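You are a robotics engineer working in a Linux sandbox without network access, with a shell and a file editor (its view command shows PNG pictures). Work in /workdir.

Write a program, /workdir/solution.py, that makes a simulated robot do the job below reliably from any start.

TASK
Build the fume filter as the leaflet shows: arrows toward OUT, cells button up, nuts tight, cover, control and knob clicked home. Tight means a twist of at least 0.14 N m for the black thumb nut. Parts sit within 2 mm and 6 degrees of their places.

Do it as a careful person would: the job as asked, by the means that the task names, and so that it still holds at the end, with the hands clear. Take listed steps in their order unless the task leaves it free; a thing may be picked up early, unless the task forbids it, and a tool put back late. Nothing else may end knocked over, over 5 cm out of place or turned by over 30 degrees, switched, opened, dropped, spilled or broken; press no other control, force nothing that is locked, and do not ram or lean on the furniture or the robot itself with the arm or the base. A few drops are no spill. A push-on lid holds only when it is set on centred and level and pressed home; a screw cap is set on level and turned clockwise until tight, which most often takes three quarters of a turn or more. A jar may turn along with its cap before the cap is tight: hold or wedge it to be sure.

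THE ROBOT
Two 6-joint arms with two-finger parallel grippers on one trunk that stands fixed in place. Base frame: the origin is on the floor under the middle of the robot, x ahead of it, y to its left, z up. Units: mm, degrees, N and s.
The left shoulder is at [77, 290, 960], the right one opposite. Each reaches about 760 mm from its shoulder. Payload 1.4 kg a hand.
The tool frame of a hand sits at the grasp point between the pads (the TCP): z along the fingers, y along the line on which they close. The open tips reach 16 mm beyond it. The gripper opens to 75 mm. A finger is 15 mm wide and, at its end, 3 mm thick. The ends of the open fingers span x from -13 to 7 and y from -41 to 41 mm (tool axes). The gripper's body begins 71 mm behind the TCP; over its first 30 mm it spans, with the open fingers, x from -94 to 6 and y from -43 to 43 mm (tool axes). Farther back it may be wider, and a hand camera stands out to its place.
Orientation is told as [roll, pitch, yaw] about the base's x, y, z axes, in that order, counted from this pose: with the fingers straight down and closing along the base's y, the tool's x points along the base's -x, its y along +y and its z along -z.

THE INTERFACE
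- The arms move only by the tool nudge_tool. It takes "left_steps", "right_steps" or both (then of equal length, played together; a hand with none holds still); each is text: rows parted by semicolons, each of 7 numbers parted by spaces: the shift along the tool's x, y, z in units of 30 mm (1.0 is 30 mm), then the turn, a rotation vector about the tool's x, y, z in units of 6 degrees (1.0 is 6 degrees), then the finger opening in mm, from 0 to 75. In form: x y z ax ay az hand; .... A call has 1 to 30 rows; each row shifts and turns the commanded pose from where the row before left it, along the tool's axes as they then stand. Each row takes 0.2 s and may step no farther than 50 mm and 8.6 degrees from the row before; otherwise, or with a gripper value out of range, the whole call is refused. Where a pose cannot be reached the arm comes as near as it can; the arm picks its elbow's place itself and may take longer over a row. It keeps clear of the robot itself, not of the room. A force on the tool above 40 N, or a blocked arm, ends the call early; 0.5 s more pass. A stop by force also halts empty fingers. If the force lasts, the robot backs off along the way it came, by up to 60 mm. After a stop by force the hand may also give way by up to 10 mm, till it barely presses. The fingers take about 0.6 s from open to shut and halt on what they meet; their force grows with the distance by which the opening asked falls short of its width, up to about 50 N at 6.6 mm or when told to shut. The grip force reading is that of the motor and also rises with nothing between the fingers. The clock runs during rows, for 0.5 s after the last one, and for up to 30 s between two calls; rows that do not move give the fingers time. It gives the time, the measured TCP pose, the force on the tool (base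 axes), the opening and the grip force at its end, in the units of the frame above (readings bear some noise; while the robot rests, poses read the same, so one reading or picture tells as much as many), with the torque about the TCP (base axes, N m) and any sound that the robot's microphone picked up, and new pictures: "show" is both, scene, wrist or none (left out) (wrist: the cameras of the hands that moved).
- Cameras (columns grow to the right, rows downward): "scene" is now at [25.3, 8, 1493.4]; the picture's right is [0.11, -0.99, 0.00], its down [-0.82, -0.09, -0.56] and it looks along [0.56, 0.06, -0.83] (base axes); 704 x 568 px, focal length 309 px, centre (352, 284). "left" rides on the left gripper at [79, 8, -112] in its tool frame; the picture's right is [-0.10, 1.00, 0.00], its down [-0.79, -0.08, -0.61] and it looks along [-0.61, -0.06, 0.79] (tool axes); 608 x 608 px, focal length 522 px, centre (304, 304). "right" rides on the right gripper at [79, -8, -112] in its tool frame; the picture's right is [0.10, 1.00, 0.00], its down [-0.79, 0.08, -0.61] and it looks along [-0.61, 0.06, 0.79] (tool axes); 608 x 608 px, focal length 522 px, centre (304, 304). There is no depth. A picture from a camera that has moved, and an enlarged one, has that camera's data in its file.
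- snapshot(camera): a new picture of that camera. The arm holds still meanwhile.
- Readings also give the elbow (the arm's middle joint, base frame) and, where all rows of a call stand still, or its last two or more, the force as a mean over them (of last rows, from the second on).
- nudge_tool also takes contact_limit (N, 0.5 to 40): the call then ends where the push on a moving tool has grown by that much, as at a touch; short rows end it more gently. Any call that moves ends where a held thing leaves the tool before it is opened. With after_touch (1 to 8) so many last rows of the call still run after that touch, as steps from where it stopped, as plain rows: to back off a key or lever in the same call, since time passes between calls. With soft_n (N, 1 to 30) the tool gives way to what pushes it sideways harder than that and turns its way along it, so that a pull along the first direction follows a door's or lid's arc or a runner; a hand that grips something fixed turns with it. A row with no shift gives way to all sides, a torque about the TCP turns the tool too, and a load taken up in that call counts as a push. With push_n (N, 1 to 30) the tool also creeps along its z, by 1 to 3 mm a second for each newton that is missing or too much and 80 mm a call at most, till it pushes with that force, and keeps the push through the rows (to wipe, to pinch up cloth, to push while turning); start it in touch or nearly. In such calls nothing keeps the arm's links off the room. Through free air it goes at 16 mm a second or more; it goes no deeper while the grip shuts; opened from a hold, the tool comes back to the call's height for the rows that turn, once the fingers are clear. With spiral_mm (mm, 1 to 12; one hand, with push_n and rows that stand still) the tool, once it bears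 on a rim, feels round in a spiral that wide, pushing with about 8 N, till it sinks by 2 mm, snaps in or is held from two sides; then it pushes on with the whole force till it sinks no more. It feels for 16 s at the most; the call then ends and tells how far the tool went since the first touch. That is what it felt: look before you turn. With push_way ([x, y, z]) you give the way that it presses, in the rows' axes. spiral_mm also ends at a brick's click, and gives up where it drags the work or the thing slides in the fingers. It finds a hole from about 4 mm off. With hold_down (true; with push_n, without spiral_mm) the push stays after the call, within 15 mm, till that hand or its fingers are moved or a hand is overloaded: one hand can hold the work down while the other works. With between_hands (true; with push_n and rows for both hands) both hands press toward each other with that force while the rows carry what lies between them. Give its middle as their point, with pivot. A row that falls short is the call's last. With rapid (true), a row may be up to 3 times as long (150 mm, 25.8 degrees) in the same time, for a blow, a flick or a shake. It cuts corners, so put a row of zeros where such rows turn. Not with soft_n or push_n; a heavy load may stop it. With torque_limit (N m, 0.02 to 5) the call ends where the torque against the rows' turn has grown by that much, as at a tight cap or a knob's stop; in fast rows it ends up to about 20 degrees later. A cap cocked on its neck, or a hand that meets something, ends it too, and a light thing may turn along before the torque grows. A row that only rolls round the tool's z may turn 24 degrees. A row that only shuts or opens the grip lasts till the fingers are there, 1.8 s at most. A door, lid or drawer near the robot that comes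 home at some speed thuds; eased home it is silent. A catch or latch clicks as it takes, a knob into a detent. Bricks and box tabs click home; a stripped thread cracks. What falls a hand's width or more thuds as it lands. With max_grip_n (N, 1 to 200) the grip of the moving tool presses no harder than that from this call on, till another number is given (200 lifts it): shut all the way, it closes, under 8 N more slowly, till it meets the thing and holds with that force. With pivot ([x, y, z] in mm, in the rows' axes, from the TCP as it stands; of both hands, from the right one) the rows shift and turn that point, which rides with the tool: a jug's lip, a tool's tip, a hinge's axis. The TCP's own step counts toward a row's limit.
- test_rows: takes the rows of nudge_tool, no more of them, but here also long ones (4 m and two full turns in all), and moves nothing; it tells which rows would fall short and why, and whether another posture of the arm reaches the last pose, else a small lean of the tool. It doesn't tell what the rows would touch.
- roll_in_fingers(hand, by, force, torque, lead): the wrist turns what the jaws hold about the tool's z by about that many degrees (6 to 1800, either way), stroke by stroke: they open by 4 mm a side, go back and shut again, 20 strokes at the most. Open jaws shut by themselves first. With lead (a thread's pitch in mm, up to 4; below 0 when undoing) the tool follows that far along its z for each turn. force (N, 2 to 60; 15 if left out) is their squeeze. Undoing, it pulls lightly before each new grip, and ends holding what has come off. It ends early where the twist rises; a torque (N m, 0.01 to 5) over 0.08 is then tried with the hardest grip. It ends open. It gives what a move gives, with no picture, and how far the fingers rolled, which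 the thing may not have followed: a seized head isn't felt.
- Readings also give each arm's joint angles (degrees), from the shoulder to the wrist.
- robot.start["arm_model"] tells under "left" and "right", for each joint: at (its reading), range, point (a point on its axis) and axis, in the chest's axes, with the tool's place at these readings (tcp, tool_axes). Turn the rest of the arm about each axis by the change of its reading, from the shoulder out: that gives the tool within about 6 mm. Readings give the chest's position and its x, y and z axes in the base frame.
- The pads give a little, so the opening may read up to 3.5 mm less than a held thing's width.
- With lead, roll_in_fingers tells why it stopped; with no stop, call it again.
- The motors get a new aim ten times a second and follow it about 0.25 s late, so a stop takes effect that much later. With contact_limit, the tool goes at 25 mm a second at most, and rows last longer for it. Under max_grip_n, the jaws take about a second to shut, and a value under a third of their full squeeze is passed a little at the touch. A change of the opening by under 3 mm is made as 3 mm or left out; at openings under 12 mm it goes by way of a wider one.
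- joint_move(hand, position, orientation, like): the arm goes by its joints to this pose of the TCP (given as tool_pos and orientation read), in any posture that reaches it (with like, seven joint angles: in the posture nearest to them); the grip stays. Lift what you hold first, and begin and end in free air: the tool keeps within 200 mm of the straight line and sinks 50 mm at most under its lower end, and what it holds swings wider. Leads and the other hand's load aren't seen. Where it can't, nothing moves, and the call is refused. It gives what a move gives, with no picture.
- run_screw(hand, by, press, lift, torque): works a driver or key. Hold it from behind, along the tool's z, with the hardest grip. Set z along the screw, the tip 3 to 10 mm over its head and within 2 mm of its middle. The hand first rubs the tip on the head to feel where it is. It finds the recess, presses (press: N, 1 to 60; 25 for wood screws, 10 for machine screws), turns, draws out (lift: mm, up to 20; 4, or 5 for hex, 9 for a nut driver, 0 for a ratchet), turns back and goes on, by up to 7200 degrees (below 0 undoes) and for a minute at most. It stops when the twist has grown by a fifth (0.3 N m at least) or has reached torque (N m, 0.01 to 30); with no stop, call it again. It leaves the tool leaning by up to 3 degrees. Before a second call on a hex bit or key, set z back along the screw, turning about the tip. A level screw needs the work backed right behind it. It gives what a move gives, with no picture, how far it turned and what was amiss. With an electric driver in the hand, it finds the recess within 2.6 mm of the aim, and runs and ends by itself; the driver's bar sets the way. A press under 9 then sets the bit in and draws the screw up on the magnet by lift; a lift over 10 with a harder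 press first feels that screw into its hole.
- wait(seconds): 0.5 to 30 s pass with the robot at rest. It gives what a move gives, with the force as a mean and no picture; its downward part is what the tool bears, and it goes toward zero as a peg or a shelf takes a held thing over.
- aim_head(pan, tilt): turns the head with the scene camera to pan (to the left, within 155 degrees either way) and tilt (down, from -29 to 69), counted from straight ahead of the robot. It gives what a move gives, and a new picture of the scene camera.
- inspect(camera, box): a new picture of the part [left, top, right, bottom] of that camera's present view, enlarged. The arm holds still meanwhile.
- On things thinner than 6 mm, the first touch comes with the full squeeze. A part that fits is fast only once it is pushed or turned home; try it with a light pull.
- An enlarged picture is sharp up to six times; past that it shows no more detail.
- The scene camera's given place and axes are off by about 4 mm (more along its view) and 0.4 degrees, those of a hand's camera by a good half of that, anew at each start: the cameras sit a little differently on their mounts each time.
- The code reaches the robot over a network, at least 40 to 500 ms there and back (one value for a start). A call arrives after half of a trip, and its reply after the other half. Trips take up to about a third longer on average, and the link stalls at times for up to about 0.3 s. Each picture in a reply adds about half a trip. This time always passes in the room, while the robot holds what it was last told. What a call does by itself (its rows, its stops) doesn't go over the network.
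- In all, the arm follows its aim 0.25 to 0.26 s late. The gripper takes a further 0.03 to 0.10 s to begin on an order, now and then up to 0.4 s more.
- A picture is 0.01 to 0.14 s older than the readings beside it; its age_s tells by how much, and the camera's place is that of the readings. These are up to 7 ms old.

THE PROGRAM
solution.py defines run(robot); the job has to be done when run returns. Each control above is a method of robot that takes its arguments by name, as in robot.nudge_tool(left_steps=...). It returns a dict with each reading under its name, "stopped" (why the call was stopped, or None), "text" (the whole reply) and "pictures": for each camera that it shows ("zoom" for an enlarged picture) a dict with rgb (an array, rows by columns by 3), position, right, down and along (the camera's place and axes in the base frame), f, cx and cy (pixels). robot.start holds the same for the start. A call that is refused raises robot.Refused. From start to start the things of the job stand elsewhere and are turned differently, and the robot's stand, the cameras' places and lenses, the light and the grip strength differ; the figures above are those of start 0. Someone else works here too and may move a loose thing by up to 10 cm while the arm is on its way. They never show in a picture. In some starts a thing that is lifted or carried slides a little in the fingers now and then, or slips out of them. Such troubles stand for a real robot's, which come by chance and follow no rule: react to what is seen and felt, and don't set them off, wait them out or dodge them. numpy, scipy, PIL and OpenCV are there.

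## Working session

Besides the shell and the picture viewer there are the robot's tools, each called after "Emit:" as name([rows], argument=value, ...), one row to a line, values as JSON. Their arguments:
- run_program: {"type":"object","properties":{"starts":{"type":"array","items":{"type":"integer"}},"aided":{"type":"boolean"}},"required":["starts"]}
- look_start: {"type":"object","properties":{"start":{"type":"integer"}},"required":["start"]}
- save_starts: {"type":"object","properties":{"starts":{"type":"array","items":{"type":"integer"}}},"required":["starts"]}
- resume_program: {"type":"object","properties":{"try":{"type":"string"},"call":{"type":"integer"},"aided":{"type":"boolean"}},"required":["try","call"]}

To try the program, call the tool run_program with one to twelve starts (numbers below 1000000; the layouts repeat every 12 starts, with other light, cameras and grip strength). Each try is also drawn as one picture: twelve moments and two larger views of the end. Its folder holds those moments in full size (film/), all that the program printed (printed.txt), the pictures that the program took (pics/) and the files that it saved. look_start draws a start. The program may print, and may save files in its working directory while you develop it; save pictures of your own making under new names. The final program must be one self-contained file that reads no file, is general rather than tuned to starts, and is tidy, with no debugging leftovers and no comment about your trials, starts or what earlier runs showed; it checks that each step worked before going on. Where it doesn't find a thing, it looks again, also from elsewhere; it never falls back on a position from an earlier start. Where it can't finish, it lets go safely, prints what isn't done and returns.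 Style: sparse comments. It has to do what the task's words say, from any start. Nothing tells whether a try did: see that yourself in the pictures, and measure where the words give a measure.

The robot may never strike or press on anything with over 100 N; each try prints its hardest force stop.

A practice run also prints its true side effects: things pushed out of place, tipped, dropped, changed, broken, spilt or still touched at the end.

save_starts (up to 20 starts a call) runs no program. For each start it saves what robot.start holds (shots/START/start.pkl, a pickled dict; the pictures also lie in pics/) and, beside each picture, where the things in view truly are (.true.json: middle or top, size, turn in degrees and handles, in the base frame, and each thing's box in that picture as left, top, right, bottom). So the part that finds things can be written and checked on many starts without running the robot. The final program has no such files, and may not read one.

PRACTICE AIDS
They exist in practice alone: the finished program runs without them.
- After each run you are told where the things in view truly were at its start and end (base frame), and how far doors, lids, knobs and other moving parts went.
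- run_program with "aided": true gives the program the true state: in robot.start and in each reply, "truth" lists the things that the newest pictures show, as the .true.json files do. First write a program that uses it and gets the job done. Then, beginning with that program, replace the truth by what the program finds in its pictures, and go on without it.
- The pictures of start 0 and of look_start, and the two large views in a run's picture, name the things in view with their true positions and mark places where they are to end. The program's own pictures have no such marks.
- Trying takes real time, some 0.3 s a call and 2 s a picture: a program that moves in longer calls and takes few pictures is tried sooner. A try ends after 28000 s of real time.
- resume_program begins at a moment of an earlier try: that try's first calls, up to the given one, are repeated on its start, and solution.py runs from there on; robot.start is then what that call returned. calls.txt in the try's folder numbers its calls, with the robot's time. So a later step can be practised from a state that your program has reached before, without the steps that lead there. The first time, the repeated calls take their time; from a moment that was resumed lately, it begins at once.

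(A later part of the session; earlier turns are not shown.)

```bash
cd /workdir && wc -l src/*.py
```

```text
  206 src/a_geo.py
  136 src/b_parts.py
  153 src/c_see.py
  144 src/d_find.py
  388 src/e_arm.py
  321 src/f_bench.py
  230 src/g_plan.py
  444 src/h_job.py
 2022 total
```

```bash
cd /workdir && awk '$1>=1000 && $1<=1160' runs/049_start159/log.txt | cut -c1-220 | head -150
```

```text
1002  1616   look r [ 0.   0.2 -0.2  0.3 -0.1  0. ] base:0.76 hood:0.79 damp:0.96
1004  1621   settle [0.6 0.4 0.6] 0.38 [-0.   0.3 -0.7  0.5 -0.1 -0.2] [ 39.  52.  62.  65.  89. -20.]
1005  1621   look r [-0.2  0.  -0.2 -0.1 -0.  -0. ] base:0.75 hood:0.80 damp:0.91
1005  1621  landed [-0.5  0.6  0.6 -0.2  0.1  0.4] 0.42
1006  1623  take damper ring [-1.1  0.  -0.2 -0.2  0.1  0.4]
1008  1625  gap 17.40 18.05 10.20
1012  1632   look r [-0.3 -0.4 -0.3  0.3 -0.1 -0. ] base:0.74 cell:0.97 knob:0.90 damp:0.93 damp:0.99 spee:0.83 thum:0.93 thum:0.76
1016  1641   settle [-1.3 -0.5 -2. ] 0.24 [-0.1 -0.   0.6 -0.6 -0.1 -0.2] [ 6. 45. 93. 42. 90.  7.]
1027  1656   look r [-0.   0.3  0.1  0.1 -0.   0.1] base:0.79 cell:0.98 knob:0.91 damp:0.92 damp:0.95 spee:0.81 thum:0.93 thum:0.85
1027  1656 fetch damper ring [ 424.5 -216.2  739.2] right 2.25 18.05 0.00
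1030  1663   look r [ 0.2 -0.2  0.7 -0.1 -0.1  0. ] base:0.64 hood:0.70 cell:0.99 knob:0.95 damp:0.93 damp:0.98 spee:0.83
1032  1669   settle [ 0.3  0.3 -0.4] 0.23 [ 0.1  0.2 -0.3  0.2  0.  -0.1] [14. 46. 90. 44. 90. -1.]
1033  1669   look r [-0.3  0.  -0.5  0.1 -0.   0. ] base:0.69 cell:0.86 knob:0.95 damp:0.88 damp:0.95 spee:0.76
1033  1669  landed [-0.6  0.5 -0.9  0.1  0.1  0.3] 0.44
1034  1671  take damper ring [-0.4  0.1 -0.1  0.1  0.1  0.4]
1036  1675  gap 17.40 18.05 11.70
1040  1682   look r [ 0.2 -0.5 -0.7  0.3 -0.1  0. ] base:0.70[-0.9  1.8  0.  -0.   0.   0.2] hood:0.61[-0.1 -1.5 -0.   1.6  0.2  0.9] damp:0.94
1042  1687   settle [-0.1  0.   0.4] 0.17 [ 0.  -0.1  0.1 -0.1  0.   0.3] [ 32.  52.  61.  67.  90. -57.]
1043  1687   look r [-0.2  0.1 -0.1  0.2  0.1  0. ] base:0.80 hood:0.61 damp:0.99
1044  1687   look r [ 0.   0.  -0.3  0.2  0.1 -0.1] damp:0.99
1044  1687  landed [-1.1  0.8  0.4  0.8  0.1 -0.2] 2.13
1048  1694   settle [-0.1 -0.2 -0.2] 0.29 [-0.  -0.1  0.2 -0.1 -0.1 -0.1] [ 32.  52.  60.  68.  91. -57.]
1049  1694   look r [ 0.  -0.1  0.3  0.1  0.1 -0. ] base:0.80 hood:0.62 damp:1.00
1050  1694   look r [ 0.  -0.  -0.2  0.2  0.1 -0. ] damp:0.99
1050  1694  landed [-0.2 -0.7  0.1  0.5  0.2 -0. ] 0.85
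1050  1694 DROP forced right 12 along 2.3 across 1.0
1050  1694 MARK lined
1052  1698    down [-0.4 -1.8  0.4  0.6 -0.1  0.1] [-0.2  1.6  0.3 -0.3 -0.5 -0.3] [0.34, 0.57, 2.07]
1053  1700    press 5.00 [-0.7  0.7 -2.5] [1.55, 0.8, 7.29]
1055  1702   look r [ 0.1 -0.1 -0.3  0.1  0.1 -0. ] base:0.70 hood:0.65 damp:0.98
1056  1702   look r [-0.1  0.  -0.1  0.2  0.  -0.1] damp:0.99
1056  1702    seen [-0.3 -1.5 -1.   0.9  0.1  0.1] [-0.1 -0.3  0.4 -0.4 -0.2 -0. ] [-1.57, -0.5, 1.46]
1056  1702    sits 0.86 [ 0.1 -0.1 -2.8 -0.  -0.  -0. ]
1062  1710   look r [ 0.  -0.1 -0.1 -0.1 -0.1  0. ] base:0.73 hood:0.63 damp:0.97[ 1.7  1.2 -0.6  0.2  1.   0.1]
1062  1710    sits 0.87 [ 0.3 -0.2 -4.   0.1  0.1 -0. ]
1062  1710 SEAT damper ring [ 0. 52. 65.] [ 0.3 -0.2 -4.   0.1  0.1 -0. ] true [-0.3 51.7 65. ] yaw 55.00 tilt 0 [801.0, 809.0] real 1271
1062  1710 fetch damper ring [ 424.2 -260.3  739.2] right 1.17 18.05 0.00
1065  1716   look r [-0.6 -0.7  0.1  0.3  0.1  0.1] base:0.71[ 2.7 -0.7 -0.  -0.   0.  -0.3] hood:0.55 cell:0.95 knob:0.93 damp:0.88 damp:0.90 spee:0.72 thum:0.93 thum:0.84
1067  1722   settle [-1.1  0.9 -0.1] 0.78 [ 0.2 -0.1  0.3 -0.1  0.1  0.1] [ 8. 44. 94. 42. 90. -6.]
1068  1722   look r [-0.1  0.5 -0.2 -0.  -0.   0. ] base:0.82[ 0.6 -2.8 -0.   0.  -0.  -0.3] cell:0.97 damp:0.91 spee:0.72
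1068  1722  landed [-1.   1.7 -0.4 -0.1 -0.  -0.1] 1.09
1069  1724  take damper ring [-1.4  1.3  0.1 -0.2  0.1 -0.1]
1071  1727  gap 16.80 18.05 22.60
1075  1735   look r [ 0.5  0.2 -0.3 -0.  -0.1 -0.1] base:0.65[ 0.3 -2.3 -0.   0.   0.   0.2] hood:0.81 cell:0.43[-2.4  1.5  0.   0.   0.  -0. ] damp:0.97 damp:0.92
1077  1740   settle [-1.3  1.  -0.6] 2.29 [ 0.2  0.1 -0.   0.   0.   0.3] [ 41.  49.  65.  66.  89. -33.]
1081  1746   settle [-0.4  0.7  0.5] 1.18 [ 0.1 -0.  -0.1  0.1 -0.1  0.1] [ 41.  49.  65.  66.  89. -33.]
1085  1753   settle [-0.4  1.6  1.5] 2.40 [ 0.2  0.1 -0.5  0.4  0.   0. ] [ 41.  49.  65.  66.  89. -33.]
1089  1759   settle [-0.6 -0.4  0.8] 1.08 [-0.  -0.  -0.1  0.3 -0.1 -0. ] [ 40.  49.  65.  66.  89. -33.]
1090  1759   look r [-0.2  0.2  0.4 -0.1  0.1 -0. ] base:0.65 hood:0.79 damp:0.94 damp:0.93
1091  1759   look r [-0.1 -0.  -0.1 -0.   0.   0. ] damp:0.94
1091  1759  landed [-2.2  0.7  0.7 -0.3  0.3  0.4] 3.36
1094  1765    > nudge_tool stopped in row 6 (right hand): the held thing left the tool; the commanded pose is now the measured one
1095  1766    > nudge_tool heard: thud, thud
1099  1769   look r [ 0.3  0.1 -0.3  0.1 -0.  -0. ] base:0.71 hood:0.77 cell:0.14[-2.4 -3.1 -0.  -0.  -0.  -0.2] damp:0.94 damp:0.19[ 1.1 -1.8  1.1 -0.1 -0.1  0. ]
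1099  1769    sits 0.23 [-0.1  0.1  8.1 -0.  -0.  -0. ]
1099  1769 SEAT damper ring [  0. -32.  65.] [-2.6  0.8  5.6  2.7 -0.   0.1] true [-0.3 51.7 65. ] yaw 55.00 tilt 0 [801.0, 809.0] real 1314
1099  1769 NOT HOME damper ring
1106  1778   base? 0 0.74 [ 1.6 -1.1 -0.2  0.1  0.1 -0. ]
1106  1778 survey level 735.16 missing ['damper ring'] real 1321
1106  1778 look around damper ring
1109  1786   look l [-4.1  1.9  2.3  0.5  0.6  0.3] base:0.67 hood:0.67 cell:0.91 cell:0.72
1112  1790   look l [0.6 1.1 1.5 0.3 0.2 0. ] base:0.68 hood:0.59 cell:0.63
1115  1796   look l [ 0.2 -0.3  1.2 -0.1 -0.1  0.1] base:0.86 hood:0.92 dust:0.84 carb:0.93 cell:0.69 cell:0.80
1120  1806   look r [ 0.9 -0.5  0.3 -0.2  0.3 -0. ] base:0.60 hood:0.59 knob:0.95 spee:0.80 thum:0.92
1123  1810   look r [-0.3  0.1  0.6  0.3  0.1  0. ] base:0.77 hood:0.69 cell:0.94 knob:0.96 damp:0.93 spee:0.83 thum:0.90
1126  1816   look r [-0.1 -0.7  1.  -0.2 -0.1 -0.1] base:0.63 hood:0.57[-0.4 -1.9 -0.   1.1  0.4  0.5] damp:0.83 spee:0.81 thum:0.94
1131  1827   look l [ 2.1  2.1  0.8 -0.5 -0.2  0.2] plea:0.65 dust:0.87 carb:0.84 cell:0.71 fan:0.87 gril:0.72
1134  1831   look l [ 0.5  0.8 -0.4 -0.5  0.1 -0. ] plea:0.73 dust:0.74 carb:0.84 cell:0.66 gril:0.68[-0.2  0.4 -0.   0.  -0.   3. ]
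1137  1837   look l [ 0.8 -1.3  1.2  0.1 -0.2  0. ] plea:0.75 carb:0.80 gril:0.34[-0.7  0.7 -0.  -0.  -0.  -4.3]
1140  1844   look l [-2.4  1.8 -1.7  0.2 -0.   0.1] base:0.65[ 0.2 -2.8 -0.   0.   0.  -0. ] hood:0.32 carb:0.94 gril:0.81
1143  1849   look l [ 0.2  0.8 -1.8  0.4  0.7  0. ] base:0.64 hood:0.61 gril:0.65
1146  1855   look l [-1.4  0.1  1.3 -0.6  0.1 -0. ] carb:0.80 cell:0.64 fan:0.85 gril:0.59 gril:0.81
1151  1867   look r [-0.2 -0.2 -0.4 -0.   0.1 -0. ] base:0.91 thum:0.83
1154  1872   look r [-0.   0.7 -0.2  0.1  0.1  0. ] knob:0.93 spee:0.66 thum:0.94
1157  1878   look r [-0.1 -0.7 -1.   0.   0.1 -0. ] base:0.75 hood:0.51 damp:0.72 spee:0.65 thum:0.89
```

```bash
cd /workdir && awk '$1>=1069 && $1<=1100' runs/049_start159/calls.txt | cut -c1-330; echo; cat dev/x6.py
```

```text
1069 1724.3 s nudge_tool
1070 1726.3 s nudge_tool
1071 1727.4 s nudge_tool
1072 1730.5 s nudge_tool
1073 1731.5 s joint_move
1074 1735.2 s nudge_tool
1075 1735.5 s snapshot
1076 1738.5 s nudge_tool
1077 1739.7 s wait
1078 1741.5 s nudge_tool
1079 1742.4 s joint_move
1080 1745.0 s nudge_tool
1081 1746.2 s wait
1082 1747.9 s nudge_tool
1083 1748.9 s joint_move
1084 1751.4 s nudge_tool
1085 1752.6 s wait
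1086 1754.4 s nudge_tool
1087 1755.3 s joint_move
1088 1757.9 s nudge_tool
1089 1759.1 s wait
1090 1759.3 s snapshot
1091 1759.9 s inspect
1092 1761.8 s nudge_tool
1093 1762.7 s joint_move
1094 1764.6 s nudge_tool
1095 1765.8 s nudge_tool
1096 1766.9 s nudge_tool
1097 1767.8 s joint_move
1098 1769.4 s nudge_tool
1099 1769.6 s snapshot
1100 1771.0 s joint_move

def go(robot):
    """Ring harness: hood, then rings again and again, each first try with a forced miss."""
    seed = int(abs(robot.start['left_tool_pos'][0] * 10)); rng = np.random.default_rng(seed)
    STEPS[:] = [s for s in STEPS if s.kind in (HOOD, RING)]
    B = Handler(robot); miss = []
    real_land = Handler.land
    def land(B, arm, target, goal, point, slack, close=False):
        if arm.load and arm.load.kind is RING and miss:
            d = miss.pop()
            real_land(B, arm, target, lambda: shift(*d, 0) @ goal(), point, (0.7, 0.7), close)
            e = apply(arm.hand.T, point()) - apply(goal(), point())
            dbg.say('DROP forced', arm.side, RING.squeeze, 'along %.1f across %.1f' % (e @ np.cross(UP, arm.hand.T[:3, 1]), e @ arm.hand.T[:3, 1]))
        else: real_land(B, arm, target, goal, point, slack, close)
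    Handler.land = land
    B.attempt(B.begin); B.install()
    for k in range(5):
        for j in range(2):
            RING.squeeze = (12, 25)[(k + j) % 2]
            a = rng.uniform(0, 2 * np.pi); miss[:] = [rng.uniform(1.4, 2.6) * np.array([np.cos(a), np.sin(a)])]
            B.install()
        if k == 4 or robot.last['time_s'] > 2000: break
        for part in [p for p in B.parts if p.kind is RING]:
            def off():
                if part in B.parts and part.parent is B.base:
                    B.relocate(part, B.detour(part, B.places(part)))
            part.step = None
            B.attempt(off)
```

```bash
cd /workdir && cat src/h_job.py
```

```text
# ---------------------------------------------------------------- handling

def astray(A, B, point, slack):
    """How far a point that rides with the hand at A is to the side of its place at B, in shares of the slack
    along and across the fingers' pads."""
    d, across = apply(A, point) - apply(B, point), B[:3, 1]
    return np.hypot(d @ np.cross(UP, across) / slack[0], d @ across / slack[1])


class Handler(Planner):
    def __init__(self, robot):
        super().__init__(robot)
        self.doubts, self.mishaps = [], (Changed, robot.Refused, ValueError)

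    def hover(self, arm, T):
        """Goes to the nearest free place behind T, from where the camera looks at it."""
        arm.travel(T @ shift(0, 0, max(self.floor - arm.lowest(T), 0) / T[2, 2]), self.floor)

    def settle(self, arm, goal, point, slack, tries=5):
        """Comes down on goal from free air, again and again till the point lands within the slack."""
        for k in range(tries):
            drop = max(self.floor - arm.lowest(goal), 24)
            if k or norm(arm.hand.T[:2, 3] - goal[:2, 3]) > 15:
                arm.travel(goal, self.floor, 4)
            arm.come_down(goal, drop)
            dbg.say('  settle', apply(arm.hand.T, point) - apply(goal, point), astray(arm.hand.T, goal, point, slack), arm.q - arm.joints(goal), arm.q.round(0))  #D
            if astray(arm.hand.T, goal, point, slack) < 1 + 0.15 * k:
                return True
        return False

    def land(self, arm, target, goal, point, slack, close=False):
        """Comes down on goal(), which the looks keep putting right, till a look finds the point within the slack."""
        for k in range(5):
            self.settle(arm, goal(), point(), slack)
            self.look(arm, target, apply(arm.hand.T, point()) if close else None)
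            miss = offset(goal(), arm.hand.T)
            dbg.say(' landed', miss, astray(arm.hand.T, goal(), point(), slack))  #D
            if astray(arm.hand.T, goal(), point(), slack) < 1.2 + 0.2 * k and norm(miss[3:]) < 2 + 0.5 * k:
                return
            arm.travel(goal(), self.floor, 4)
        raise Changed('the hand does not come to its place')

    def take(self, part, plan):
        arm, grasp = plan.arm, plan.grasp
        self.turn_to(arm, plan.opening)

        def goal(lift=0):
            return raised(part.world @ grasp.T, lift)

        self.balked.append(goal())
        for _ in range(3):
            before = arm.joints(goal())
            self.hover(arm, goal())
            self.look(arm, part)
            if abs(arm.joints(goal()) - before).max() < 1.5:
                break
        clear = apply(part.world, part.shape.corners)[:, 2].max() + 5 - arm.lowest(goal())
        self.land(arm, part, lambda: goal(clear), lambda: (0, 0, TIP), (2 if part.kind.is_round else 3.5, 1.8))
        if not arm.sink_to(goal()[2, 3], 2):
            raise Changed(f'the fingers do not get down beside the {part.kind.name}')
        dbg.say(' take', part.kind.name, offset(goal(), arm.hand.T))  #D
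        arm.grip(0, part.kind.squeeze)
        dbg.say(' gap', arm.gap, grasp.width, arm.reply[arm.side + '_gripper_force'])  #D
        if not grasp.width - 4.5 < arm.gap < grasp.width + 2.5:
            arm.grip(plan.opening)
            raise Changed(f'the {part.kind.name} was not gripped')
        self.balked.pop()
        part.attach(arm.hand)
        arm.load, arm.held, arm.origin, part.seat, part.vouched = part, arm.gap, arm.hand.T, None, False
        part.T[1, 3] = inv(grasp.T)[1, 3]

    def let_go(self, arm, opening, parent=None):
        part, arm.load = arm.load, None
        part.attach(parent)
        arm.grip(opening)
        if arm.gap < arm.opening - 1:  # fingers that are wedged between the neighbours would lift them
            arm.grip(max(arm.gap - 3, arm.held + 1.5))
        return part

    def put_down(self, arm, T, opening):
        part = arm.load
        self.hover(arm, T @ inv(part.T))
        self.settle(arm, raised(T @ inv(part.T), 10), (0, 0, TIP), (6, 6))
        free = arm.push()
        for _ in range(5):
            if not arm.sink_to(arm.hand.T[2, 3] - 6, 3, 4) or arm.push() > free + 4:
                break
        arm.bear(arm.q, part.world[:3, 3], 0)
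        self.let_go(arm, opening)
        part.T = settled(part.kind, part.T, self.level)
        self.hover(arm, arm.hand.T)

    def unload(self, arm):
        """Sets whatever the hand holds on the nearest free place."""
        part, grasp = arm.load, Grasp(inv(arm.load.T), arm.held + 1, 0)
        for tilt in (np.eye(4), inv(levelled(part.world)) @ part.world):
            options = [(rank + cost, T) for rank, T in self.places(part, turns=[tilt])
                       if (cost := strain(arm, T @ grasp.T)) is not None]
            for _, T in sorted(options, key=lambda o: o[0]):
                T = raised(T, self.level + 1 - arm.lowest(T @ grasp.T))
                if put := self.take_cost(arm, part, T, grasp):
                    return self.put_down(arm, T, put[1])
        self.put_down(arm, arm.origin @ part.T, grasp.width + 9)

    def relocate(self, part, plan):
        self.take(part, plan)
        self.hover(plan.arm, plan.T @ inv(part.T))
        self.look(plan.arm, part)
        self.put_down(plan.arm, plan.T, plan.release)
        self.look(plan.arm, part)

    def unblock(self, part, avoid=(), depth=0):
        """Moves one of the parts that keep the hands from this one."""
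        found, room = self.obstacles(part)
        if not found or depth > 2:
            raise Failed(f'the {part.kind.name} cannot be reached')
        self.move_aside(found, list(avoid) + room, depth + 1)

    def move_aside(self, parts, avoid, depth=0):
        plans = [(plan, p) for p in parts if (plan := self.detour(p, self.places(p, avoid)))]
        if not plans:
            return self.unblock(parts[0], avoid, depth)
        plan, part = min(plans, key=lambda o: o[0].cost)
        dbg.say('aside', part.kind.name, part.T[:3, 3], plan.T[:3, 3], plan.arm.side)  #D
        self.relocate(part, plan)

    def make_way(self, part):
        """For a part with no way to its seat: frees it, clears the base's surroundings, or brings it near."""
        if not (plan := self.detour(part, self.places(part))):
            return self.unblock(part)
        crowd = [p for p in self.loose() if p is not part and gap(p, self.base, 35) < 35]
        dbg.say('make way', part.kind.name, [p.kind.name for p in crowd])  #D
        if crowd and upness(part.kind, part.world) > 0.7:
            return self.move_aside(crowd, [Node(self.base.T, shape=APRON)])
        self.relocate(part, plan)

    # the base

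    def site(self):
        """A place for the base at the table's edge, where both hands reach it and an upright one reaches the posts."""
        for x in range(330, 430, 5):
            T = shift(x, -62, self.level) @ turn(2, -135)
            if self.room_at(apply(T, rect(150, 126, 0, r=6))).min() >= 5:
                break
        return T

    def track(self, site, n):
        x = offset(self.base.world, site)
        return [moved(self.base.world, x * np.repeat([t, t * t], 3)) for t in np.linspace(0, 1, n)]

    def bring_base(self):
        """Drags the base to its site, as long as its posts are free to be gripped."""
        site, posts = self.site(), [(0, CHANNEL + y, 0) for y in (POST, -POST)]
        for _ in range(0 if any(p.kind is HOOD and p.parent for p in self.parts) else 2):
            if norm(apply(self.base.T, posts) - apply(site, posts), axis=1).max() > 18:
                self.drag(site)

    def drag(self, site):
        way = [Node(T, shape=PLINTH) for T in self.track(site, 11)]
        while blockers := [p for p in self.loose() if min(gap(p, n) for n in way[2:]) < 10 or gap(p, way[-1]) < 20]:
            self.move_aside(blockers, way)
        best = None
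        for _, arm, grasp in self.takes(self.base, self.base.T):
            costs = [strain(arm, n.T @ grasp.T) for n in way[::2]]
            if None not in costs and (take := self.take_cost(arm, self.base, self.base.T, grasp)):
                cost = grasp.cost + take[0] + max(costs)
                if best is None or cost < best.cost:
                    best = SimpleNamespace(cost=cost, arm=arm, grasp=grasp, opening=take[1])
        if best is None:
            return
        arm = best.arm
        dbg.say('drag', arm.side, best.cost, site[:3, 3])  #D
        self.take(self.base, best)
        try:
            arm.glide([arm.joints(T @ inv(self.base.T)) for T in self.track(site, 16)])
            short = np.clip(site[:2, 3] - self.base.world[:2, 3], -10, 10)  # by the give of the joints
            dbg.say('  short', short)  #D
            arm.glide([arm.joints(shift(*short * k, 0) @ site @ inv(self.base.T)) for k in (0.3, 0.6, 1)])
        finally:
            self.let_go(arm, best.opening)
            self.base.T = resting(BASE, turn(2, bearing(self.base.T[:3, 0])), *self.base.T[:2, 3], self.level)
        self.hover(arm, arm.hand.T)
        self.look(arm, self.base)

    # seating

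    def fetch(self):
        """Takes the next part with a grip that can seat it, setting it down once on the way if need be."""
        for _ in range(8):
            if self.stale or self.missed:
                self.survey()
            step = self.steps[0]
            if self.buried(step):
                raise Failed(f'the {step.kind.name} has come out from under the later parts')
            if not any(p.kind is step.kind and p.seat is None for p in self.parts) and not self.look_around(step.kind):
                raise Changed(f'no {step.kind.name} is to be seen')
            parts = [p for p in self.parts if p.kind is step.kind and p.parent and p.seat is None]
            parts = parts or self.loose(step.kind)
            upright = [p for p in parts if upness(p.kind, p.world) > 0.7]
            plans = [(plan.cost, plan, p) for p in upright if (plan := self.direct(p, p.world, step))]
            if not plans or min(o[0] for o in plans) > 7:
                plans += [(plan.cost + 1, plan, p) for p in upright if (plan := self.staging(p, step))]
            plans = plans or [(plan.cost, plan, p) for p in parts if p not in upright and (plan := self.righting(p))]
            if not plans:
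                self.make_way(parts[0])
                continue
            _, plan, part = min(plans, key=lambda o: o[0])
            dbg.say('fetch' if hasattr(plan, 'seat') else 'stage', part.kind.name, part.T[:3, 3], plan.arm.side, plan.cost, plan.grasp.width, angle((part.world @ plan.grasp.T)[:3, 2], -UP))  #D
            if hasattr(plan, 'seat'):
                self.take(part, plan)
                return step, part, plan
            self.relocate(part, plan)
        raise Failed(f'the {step.kind.name} cannot be brought to its place')

    def insert(self, arm, part, step, plan):
        """One try at bringing the held part down into its seat. Tells whether it is there."""
        def goal(lift=0):
            return raised(self.base.world @ plan.seat, lift) @ inv(part.T)

        def foot():
            return apply(part.T, (0, 0, part.shape.low[2] * plan.seat[2, 2]))

        def height():
            return arm.hand.T[2, 3] - goal(plan.lift)[2, 3]

        def aside():
            return norm(offset(self.base.world @ plan.seat, part.world)[:2])

        def rep(t): dbg.say('   ' + t, offset(self.base.world @ plan.seat, part.world), backward(arm.sign, arm.aim) - arm.q, arm.reply.get(arm.side + '_mean force'))  #D
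        self.hover(arm, goal())
        self.look(arm, part)
        slack = (1.4, 0.7) if part.kind in PANELS else (0.9, 0.9)
        self.land(arm, part, lambda: goal(step.entry + 4), foot, slack, close=True)
        if part.kind is NUT and any(step.covers(p.step) and not p.vouched for p in self.missed):
            raise Changed('the ring is not seen on its post')
        dbg.mark(self, 'lined')  #D
        stalled = np.inf
        while not arm.sink_to(goal(plan.lift)[2, 3], 1) and step.grip + 1.5 < height() < stalled - 2 and aside() < 6:
            if part.kind is RING:  # it swings in the fingers if it is pushed about
                raise Changed('the ring has caught on its stud')
            stalled = height()
            rep('stall')  #D
            arm.seek(3)
            rep('seek')  #D
        rep('down')  #D
        if aside() > 7:  # it has caught on an edge and swung in the fingers
            return False
        if plan.lift and height() < 3.5:
            if height() < -2:
                arm.rise(-height())
            return True
        if height() + plan.lift > max(step.caught, step.grip + 3.5):
            return False
        arm.press(lambda: part.world[:3, 3], 20 if step.clicks else 5, step.clicks)
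        if part.kind is NUT or step.clicks and arm.clicked:
            return True
        view = self.look(arm, part, part.world[:3, 3])
        rep('seen')  #D
        if aside() > 4:
            raise Changed(f'the {part.kind.name} has slid down beside its guide')
        return self.height(view, part, plan.seat, self.parts + arm.body()) < step.caught

    def press_home(self, arm, part, step, R, force):
        """Presses on the part's top with the fingertips, beside a shaft or stud if it has one."""
        def top():
            middle, half = part.kind.handle
            return apply(part.world, middle) + half[2] * UP

        def goal(lift):
            return raised(frame(R, top()) @ shift(0, 0, -TIP), lift)

        arm.grip({CONTROL: 13, RING: 9}.get(part.kind, 0), 15)
        self.land(arm, part, lambda: goal(14), lambda: (0, 0, TIP), (2, 1.6))
        arm.sink_to(goal(-step.caught - 4)[2, 3], 1)
        arm.press(lambda: apply(arm.hand.T, (0, 0, TIP)), force, step.clicks)

    def set_in(self):
        """Brings the next part into its guide and lets go of it."""
        self.bring_base()
        step, part, plan = self.fetch()
        arm = plan.arm
        arm.sounds = ''
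        for _ in range(3):
            try:
                if self.insert(arm, part, step, plan):
                    break
            except self.mishaps:
                miss = offset(self.base.world @ plan.seat, part.world)
                if norm(miss[:2]) < 10 and (arm.slipped or arm.clicked) or norm(miss[:2]) < 4 and miss[2] < step.caught:
                    break
                raise
        else:
            raise Changed(f'the {part.kind.name} does not go in')
        self.let_go(arm, plan.grasp.width + 6, self.base)
        part.T = plan.seat
        return step, part, plan

    def secure(self, step, part, plan):
        """Looks at the part in its guide and presses it home if need be. Tells whether it is home."""
        arm, seat = plan.arm, plan.seat
        self.turn_to(arm, arm.opening)
        for presses in range(3):
            hand = self.base.world @ seat @ plan.grasp.T
            self.hover(arm, hand)
            view, others = self.look(arm, self.base), self.parts + arm.body()
            height = self.height(view, part, seat, others)
            dbg.seat(self, part, seat)  #D
            silent = step.clicks and not arm.clicked
            if height < step.slack and not silent or height > step.caught + 2 or presses == 2:
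                break
            self.press_home(arm, part, step, hand[:3, :3], 32 if step.clicks else (12, 25)[presses])
        if (silent or not step.clicks) and (height > step.slack or view.orient(part, others)):
            if view.support(part, others)[0] < 0.45:
                self.forget(part)
            self.stale = True
            dbg.say('NOT HOME', part.kind.name)  #D
            return False
        if silent:
            self.doubts.append(f'the {part.kind.name} is down, but no click was heard')
        part.step, part.seat, part.T = step, seat, seat
        return True

    def install(self):
        for _ in range(4):
            step, part, plan = self.attempt(self.set_in)
            if self.attempt(self.secure, step, part, plan):
                return part
        raise Failed(f'the {step.kind.name} does not stay in its place')

    def tighten(self, nut):
        """Runs the nut down in half turns, till it takes well over the twist asked for."""
        def centre():
            return apply(self.base.world, (*nut.seat[:2, 3], 70 + TIP))

        def effort(arm):
            costs = [strain(arm, arm.upright(centre(), roll), lift) for roll, lift in ((95, 30), (0, 0), (-95, 0))]
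            return np.inf if None in costs else sum(costs)

        if nut not in self.parts:
            return
        arm = min(self.arms, key=effort)
        if effort(arm) == np.inf:
            raise Failed('the nut is out of reach')
        self.turn_to(arm, 38)
        self.hover(arm, arm.upright(centre(), 95))
        self.look(arm, self.base)
        self.land(arm, self.base, lambda: raised(arm.upright(centre(), 95), 24), lambda: (0, 0, TIP), (2, 2))
        if not arm.sink_to(centre()[2], 2):
            raise Changed('the fingers do not get down beside the nut')
        for _ in range(22):
            arm.grip(0, 50)
            if abs(arm.gap - 21) > 2.5:
                raise Changed('the nut was not gripped')
            twist, angle_rolled = arm.wring(np.r_[centre()[:2], arm.hand.T[2, 3] - 3], -95, 0.24, bool(nut.twists))
            nut.seat = raised(nut.seat, max(NUT_HOME - nut.seat[2, 3], -angle_rolled / 360))
            nut.twists = nut.twists + [twist] if twist > 0.07 else []
            arm.grip(38)
            if twist > 0.2 or len(nut.twists) > 3:
                break
            arm.unwind(centre(), 95)
            self.look(arm, self.base)
        if max(nut.twists, default=0) < 0.16:
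            self.doubts.append('a thumb nut did not take the twist asked for')
        self.hover(arm, arm.hand.T)
        home = frame(nut.seat[:3, :3], (*nut.seat[:2, 3], NUT_HOME))
        if self.height(self.look(arm, self.base), nut, home, self.parts + arm.body()) > 2.5:
            self.doubts.append('a thumb nut is not seen down on its ring')
        nut.T, nut.seat, nut.tight = home, home, True
        dbg.seat(self, nut, nut.seat)  #D

    # the whole job

    def withdraw(self):
        """Empties the hands and takes them up."""
        for arm in self.arms:
            if arm.slipped:
                self.forget(arm.load)
                arm.load, arm.slipped = None, False
            if not arm.load and not arm.parked and arm.opening < arm.gap - 3:
                arm.relax()
                arm.grip(arm.gap + 8)
            if not arm.parked and arm.lowest(arm.hand.T) < self.floor - 4:
                arm.rise(self.floor - arm.lowest(arm.hand.T))
            if arm.load:
                self.unload(arm)

    def attempt(self, action, *arguments):
        """Does the action, and starts it afresh after a look round whenever things are not as thought."""
        for k in range(10):
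            try:
                if k:
                    self.withdraw()
                    self.survey()
                return action(*arguments)
            except self.mishaps as change:
                dbg.say('CHANGED', change if isinstance(change, Changed) else traceback.format_exc())  #D
                reason = change
        raise Failed(reason)

    def begin(self):
        for arm in self.arms:
            arm.wake()
        self.survey()

    def review(self):
        """A last look from the head: for parts left on the table, and at what shows of the filter."""
        self.missed = [p for p in self.parts if p.step]
        self.survey()
        shown = [p for p in self.parts if p.step and p.kind in (HOOD, COVER, KNOB, NUT)]
        self.doubts += [f'the {p.kind.name} is not seen in its place at the end' for p in self.unseen(shown)]

    def build(self):
        self.attempt(self.begin)
        while self.steps:
            part = self.install()
            if part.kind is NUT:
                self.attempt(self.tighten, part)
            if not self.steps:
                self.attempt(self.review)

    def give_up(self):
        """Sets down what is held and clears the hands, as far as that can still be done."""
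        for _ in range(3):
            try:
                self.withdraw()
                for arm in self.arms:
                    arm.park(self.floor)
                return
            except self.mishaps:
                continue


def run(robot):
    job = Handler(robot)
    try:
        job.build()
    except Exception as reason:
        print('Stopped:', reason)
        print('Not done:', ', '.join(step.kind.name for step in job.steps) or 'the last check')
        job.give_up()
    else:
        print('The filter is built.')
    for doubt in job.doubts:
        print('Unsure:', doubt)
```

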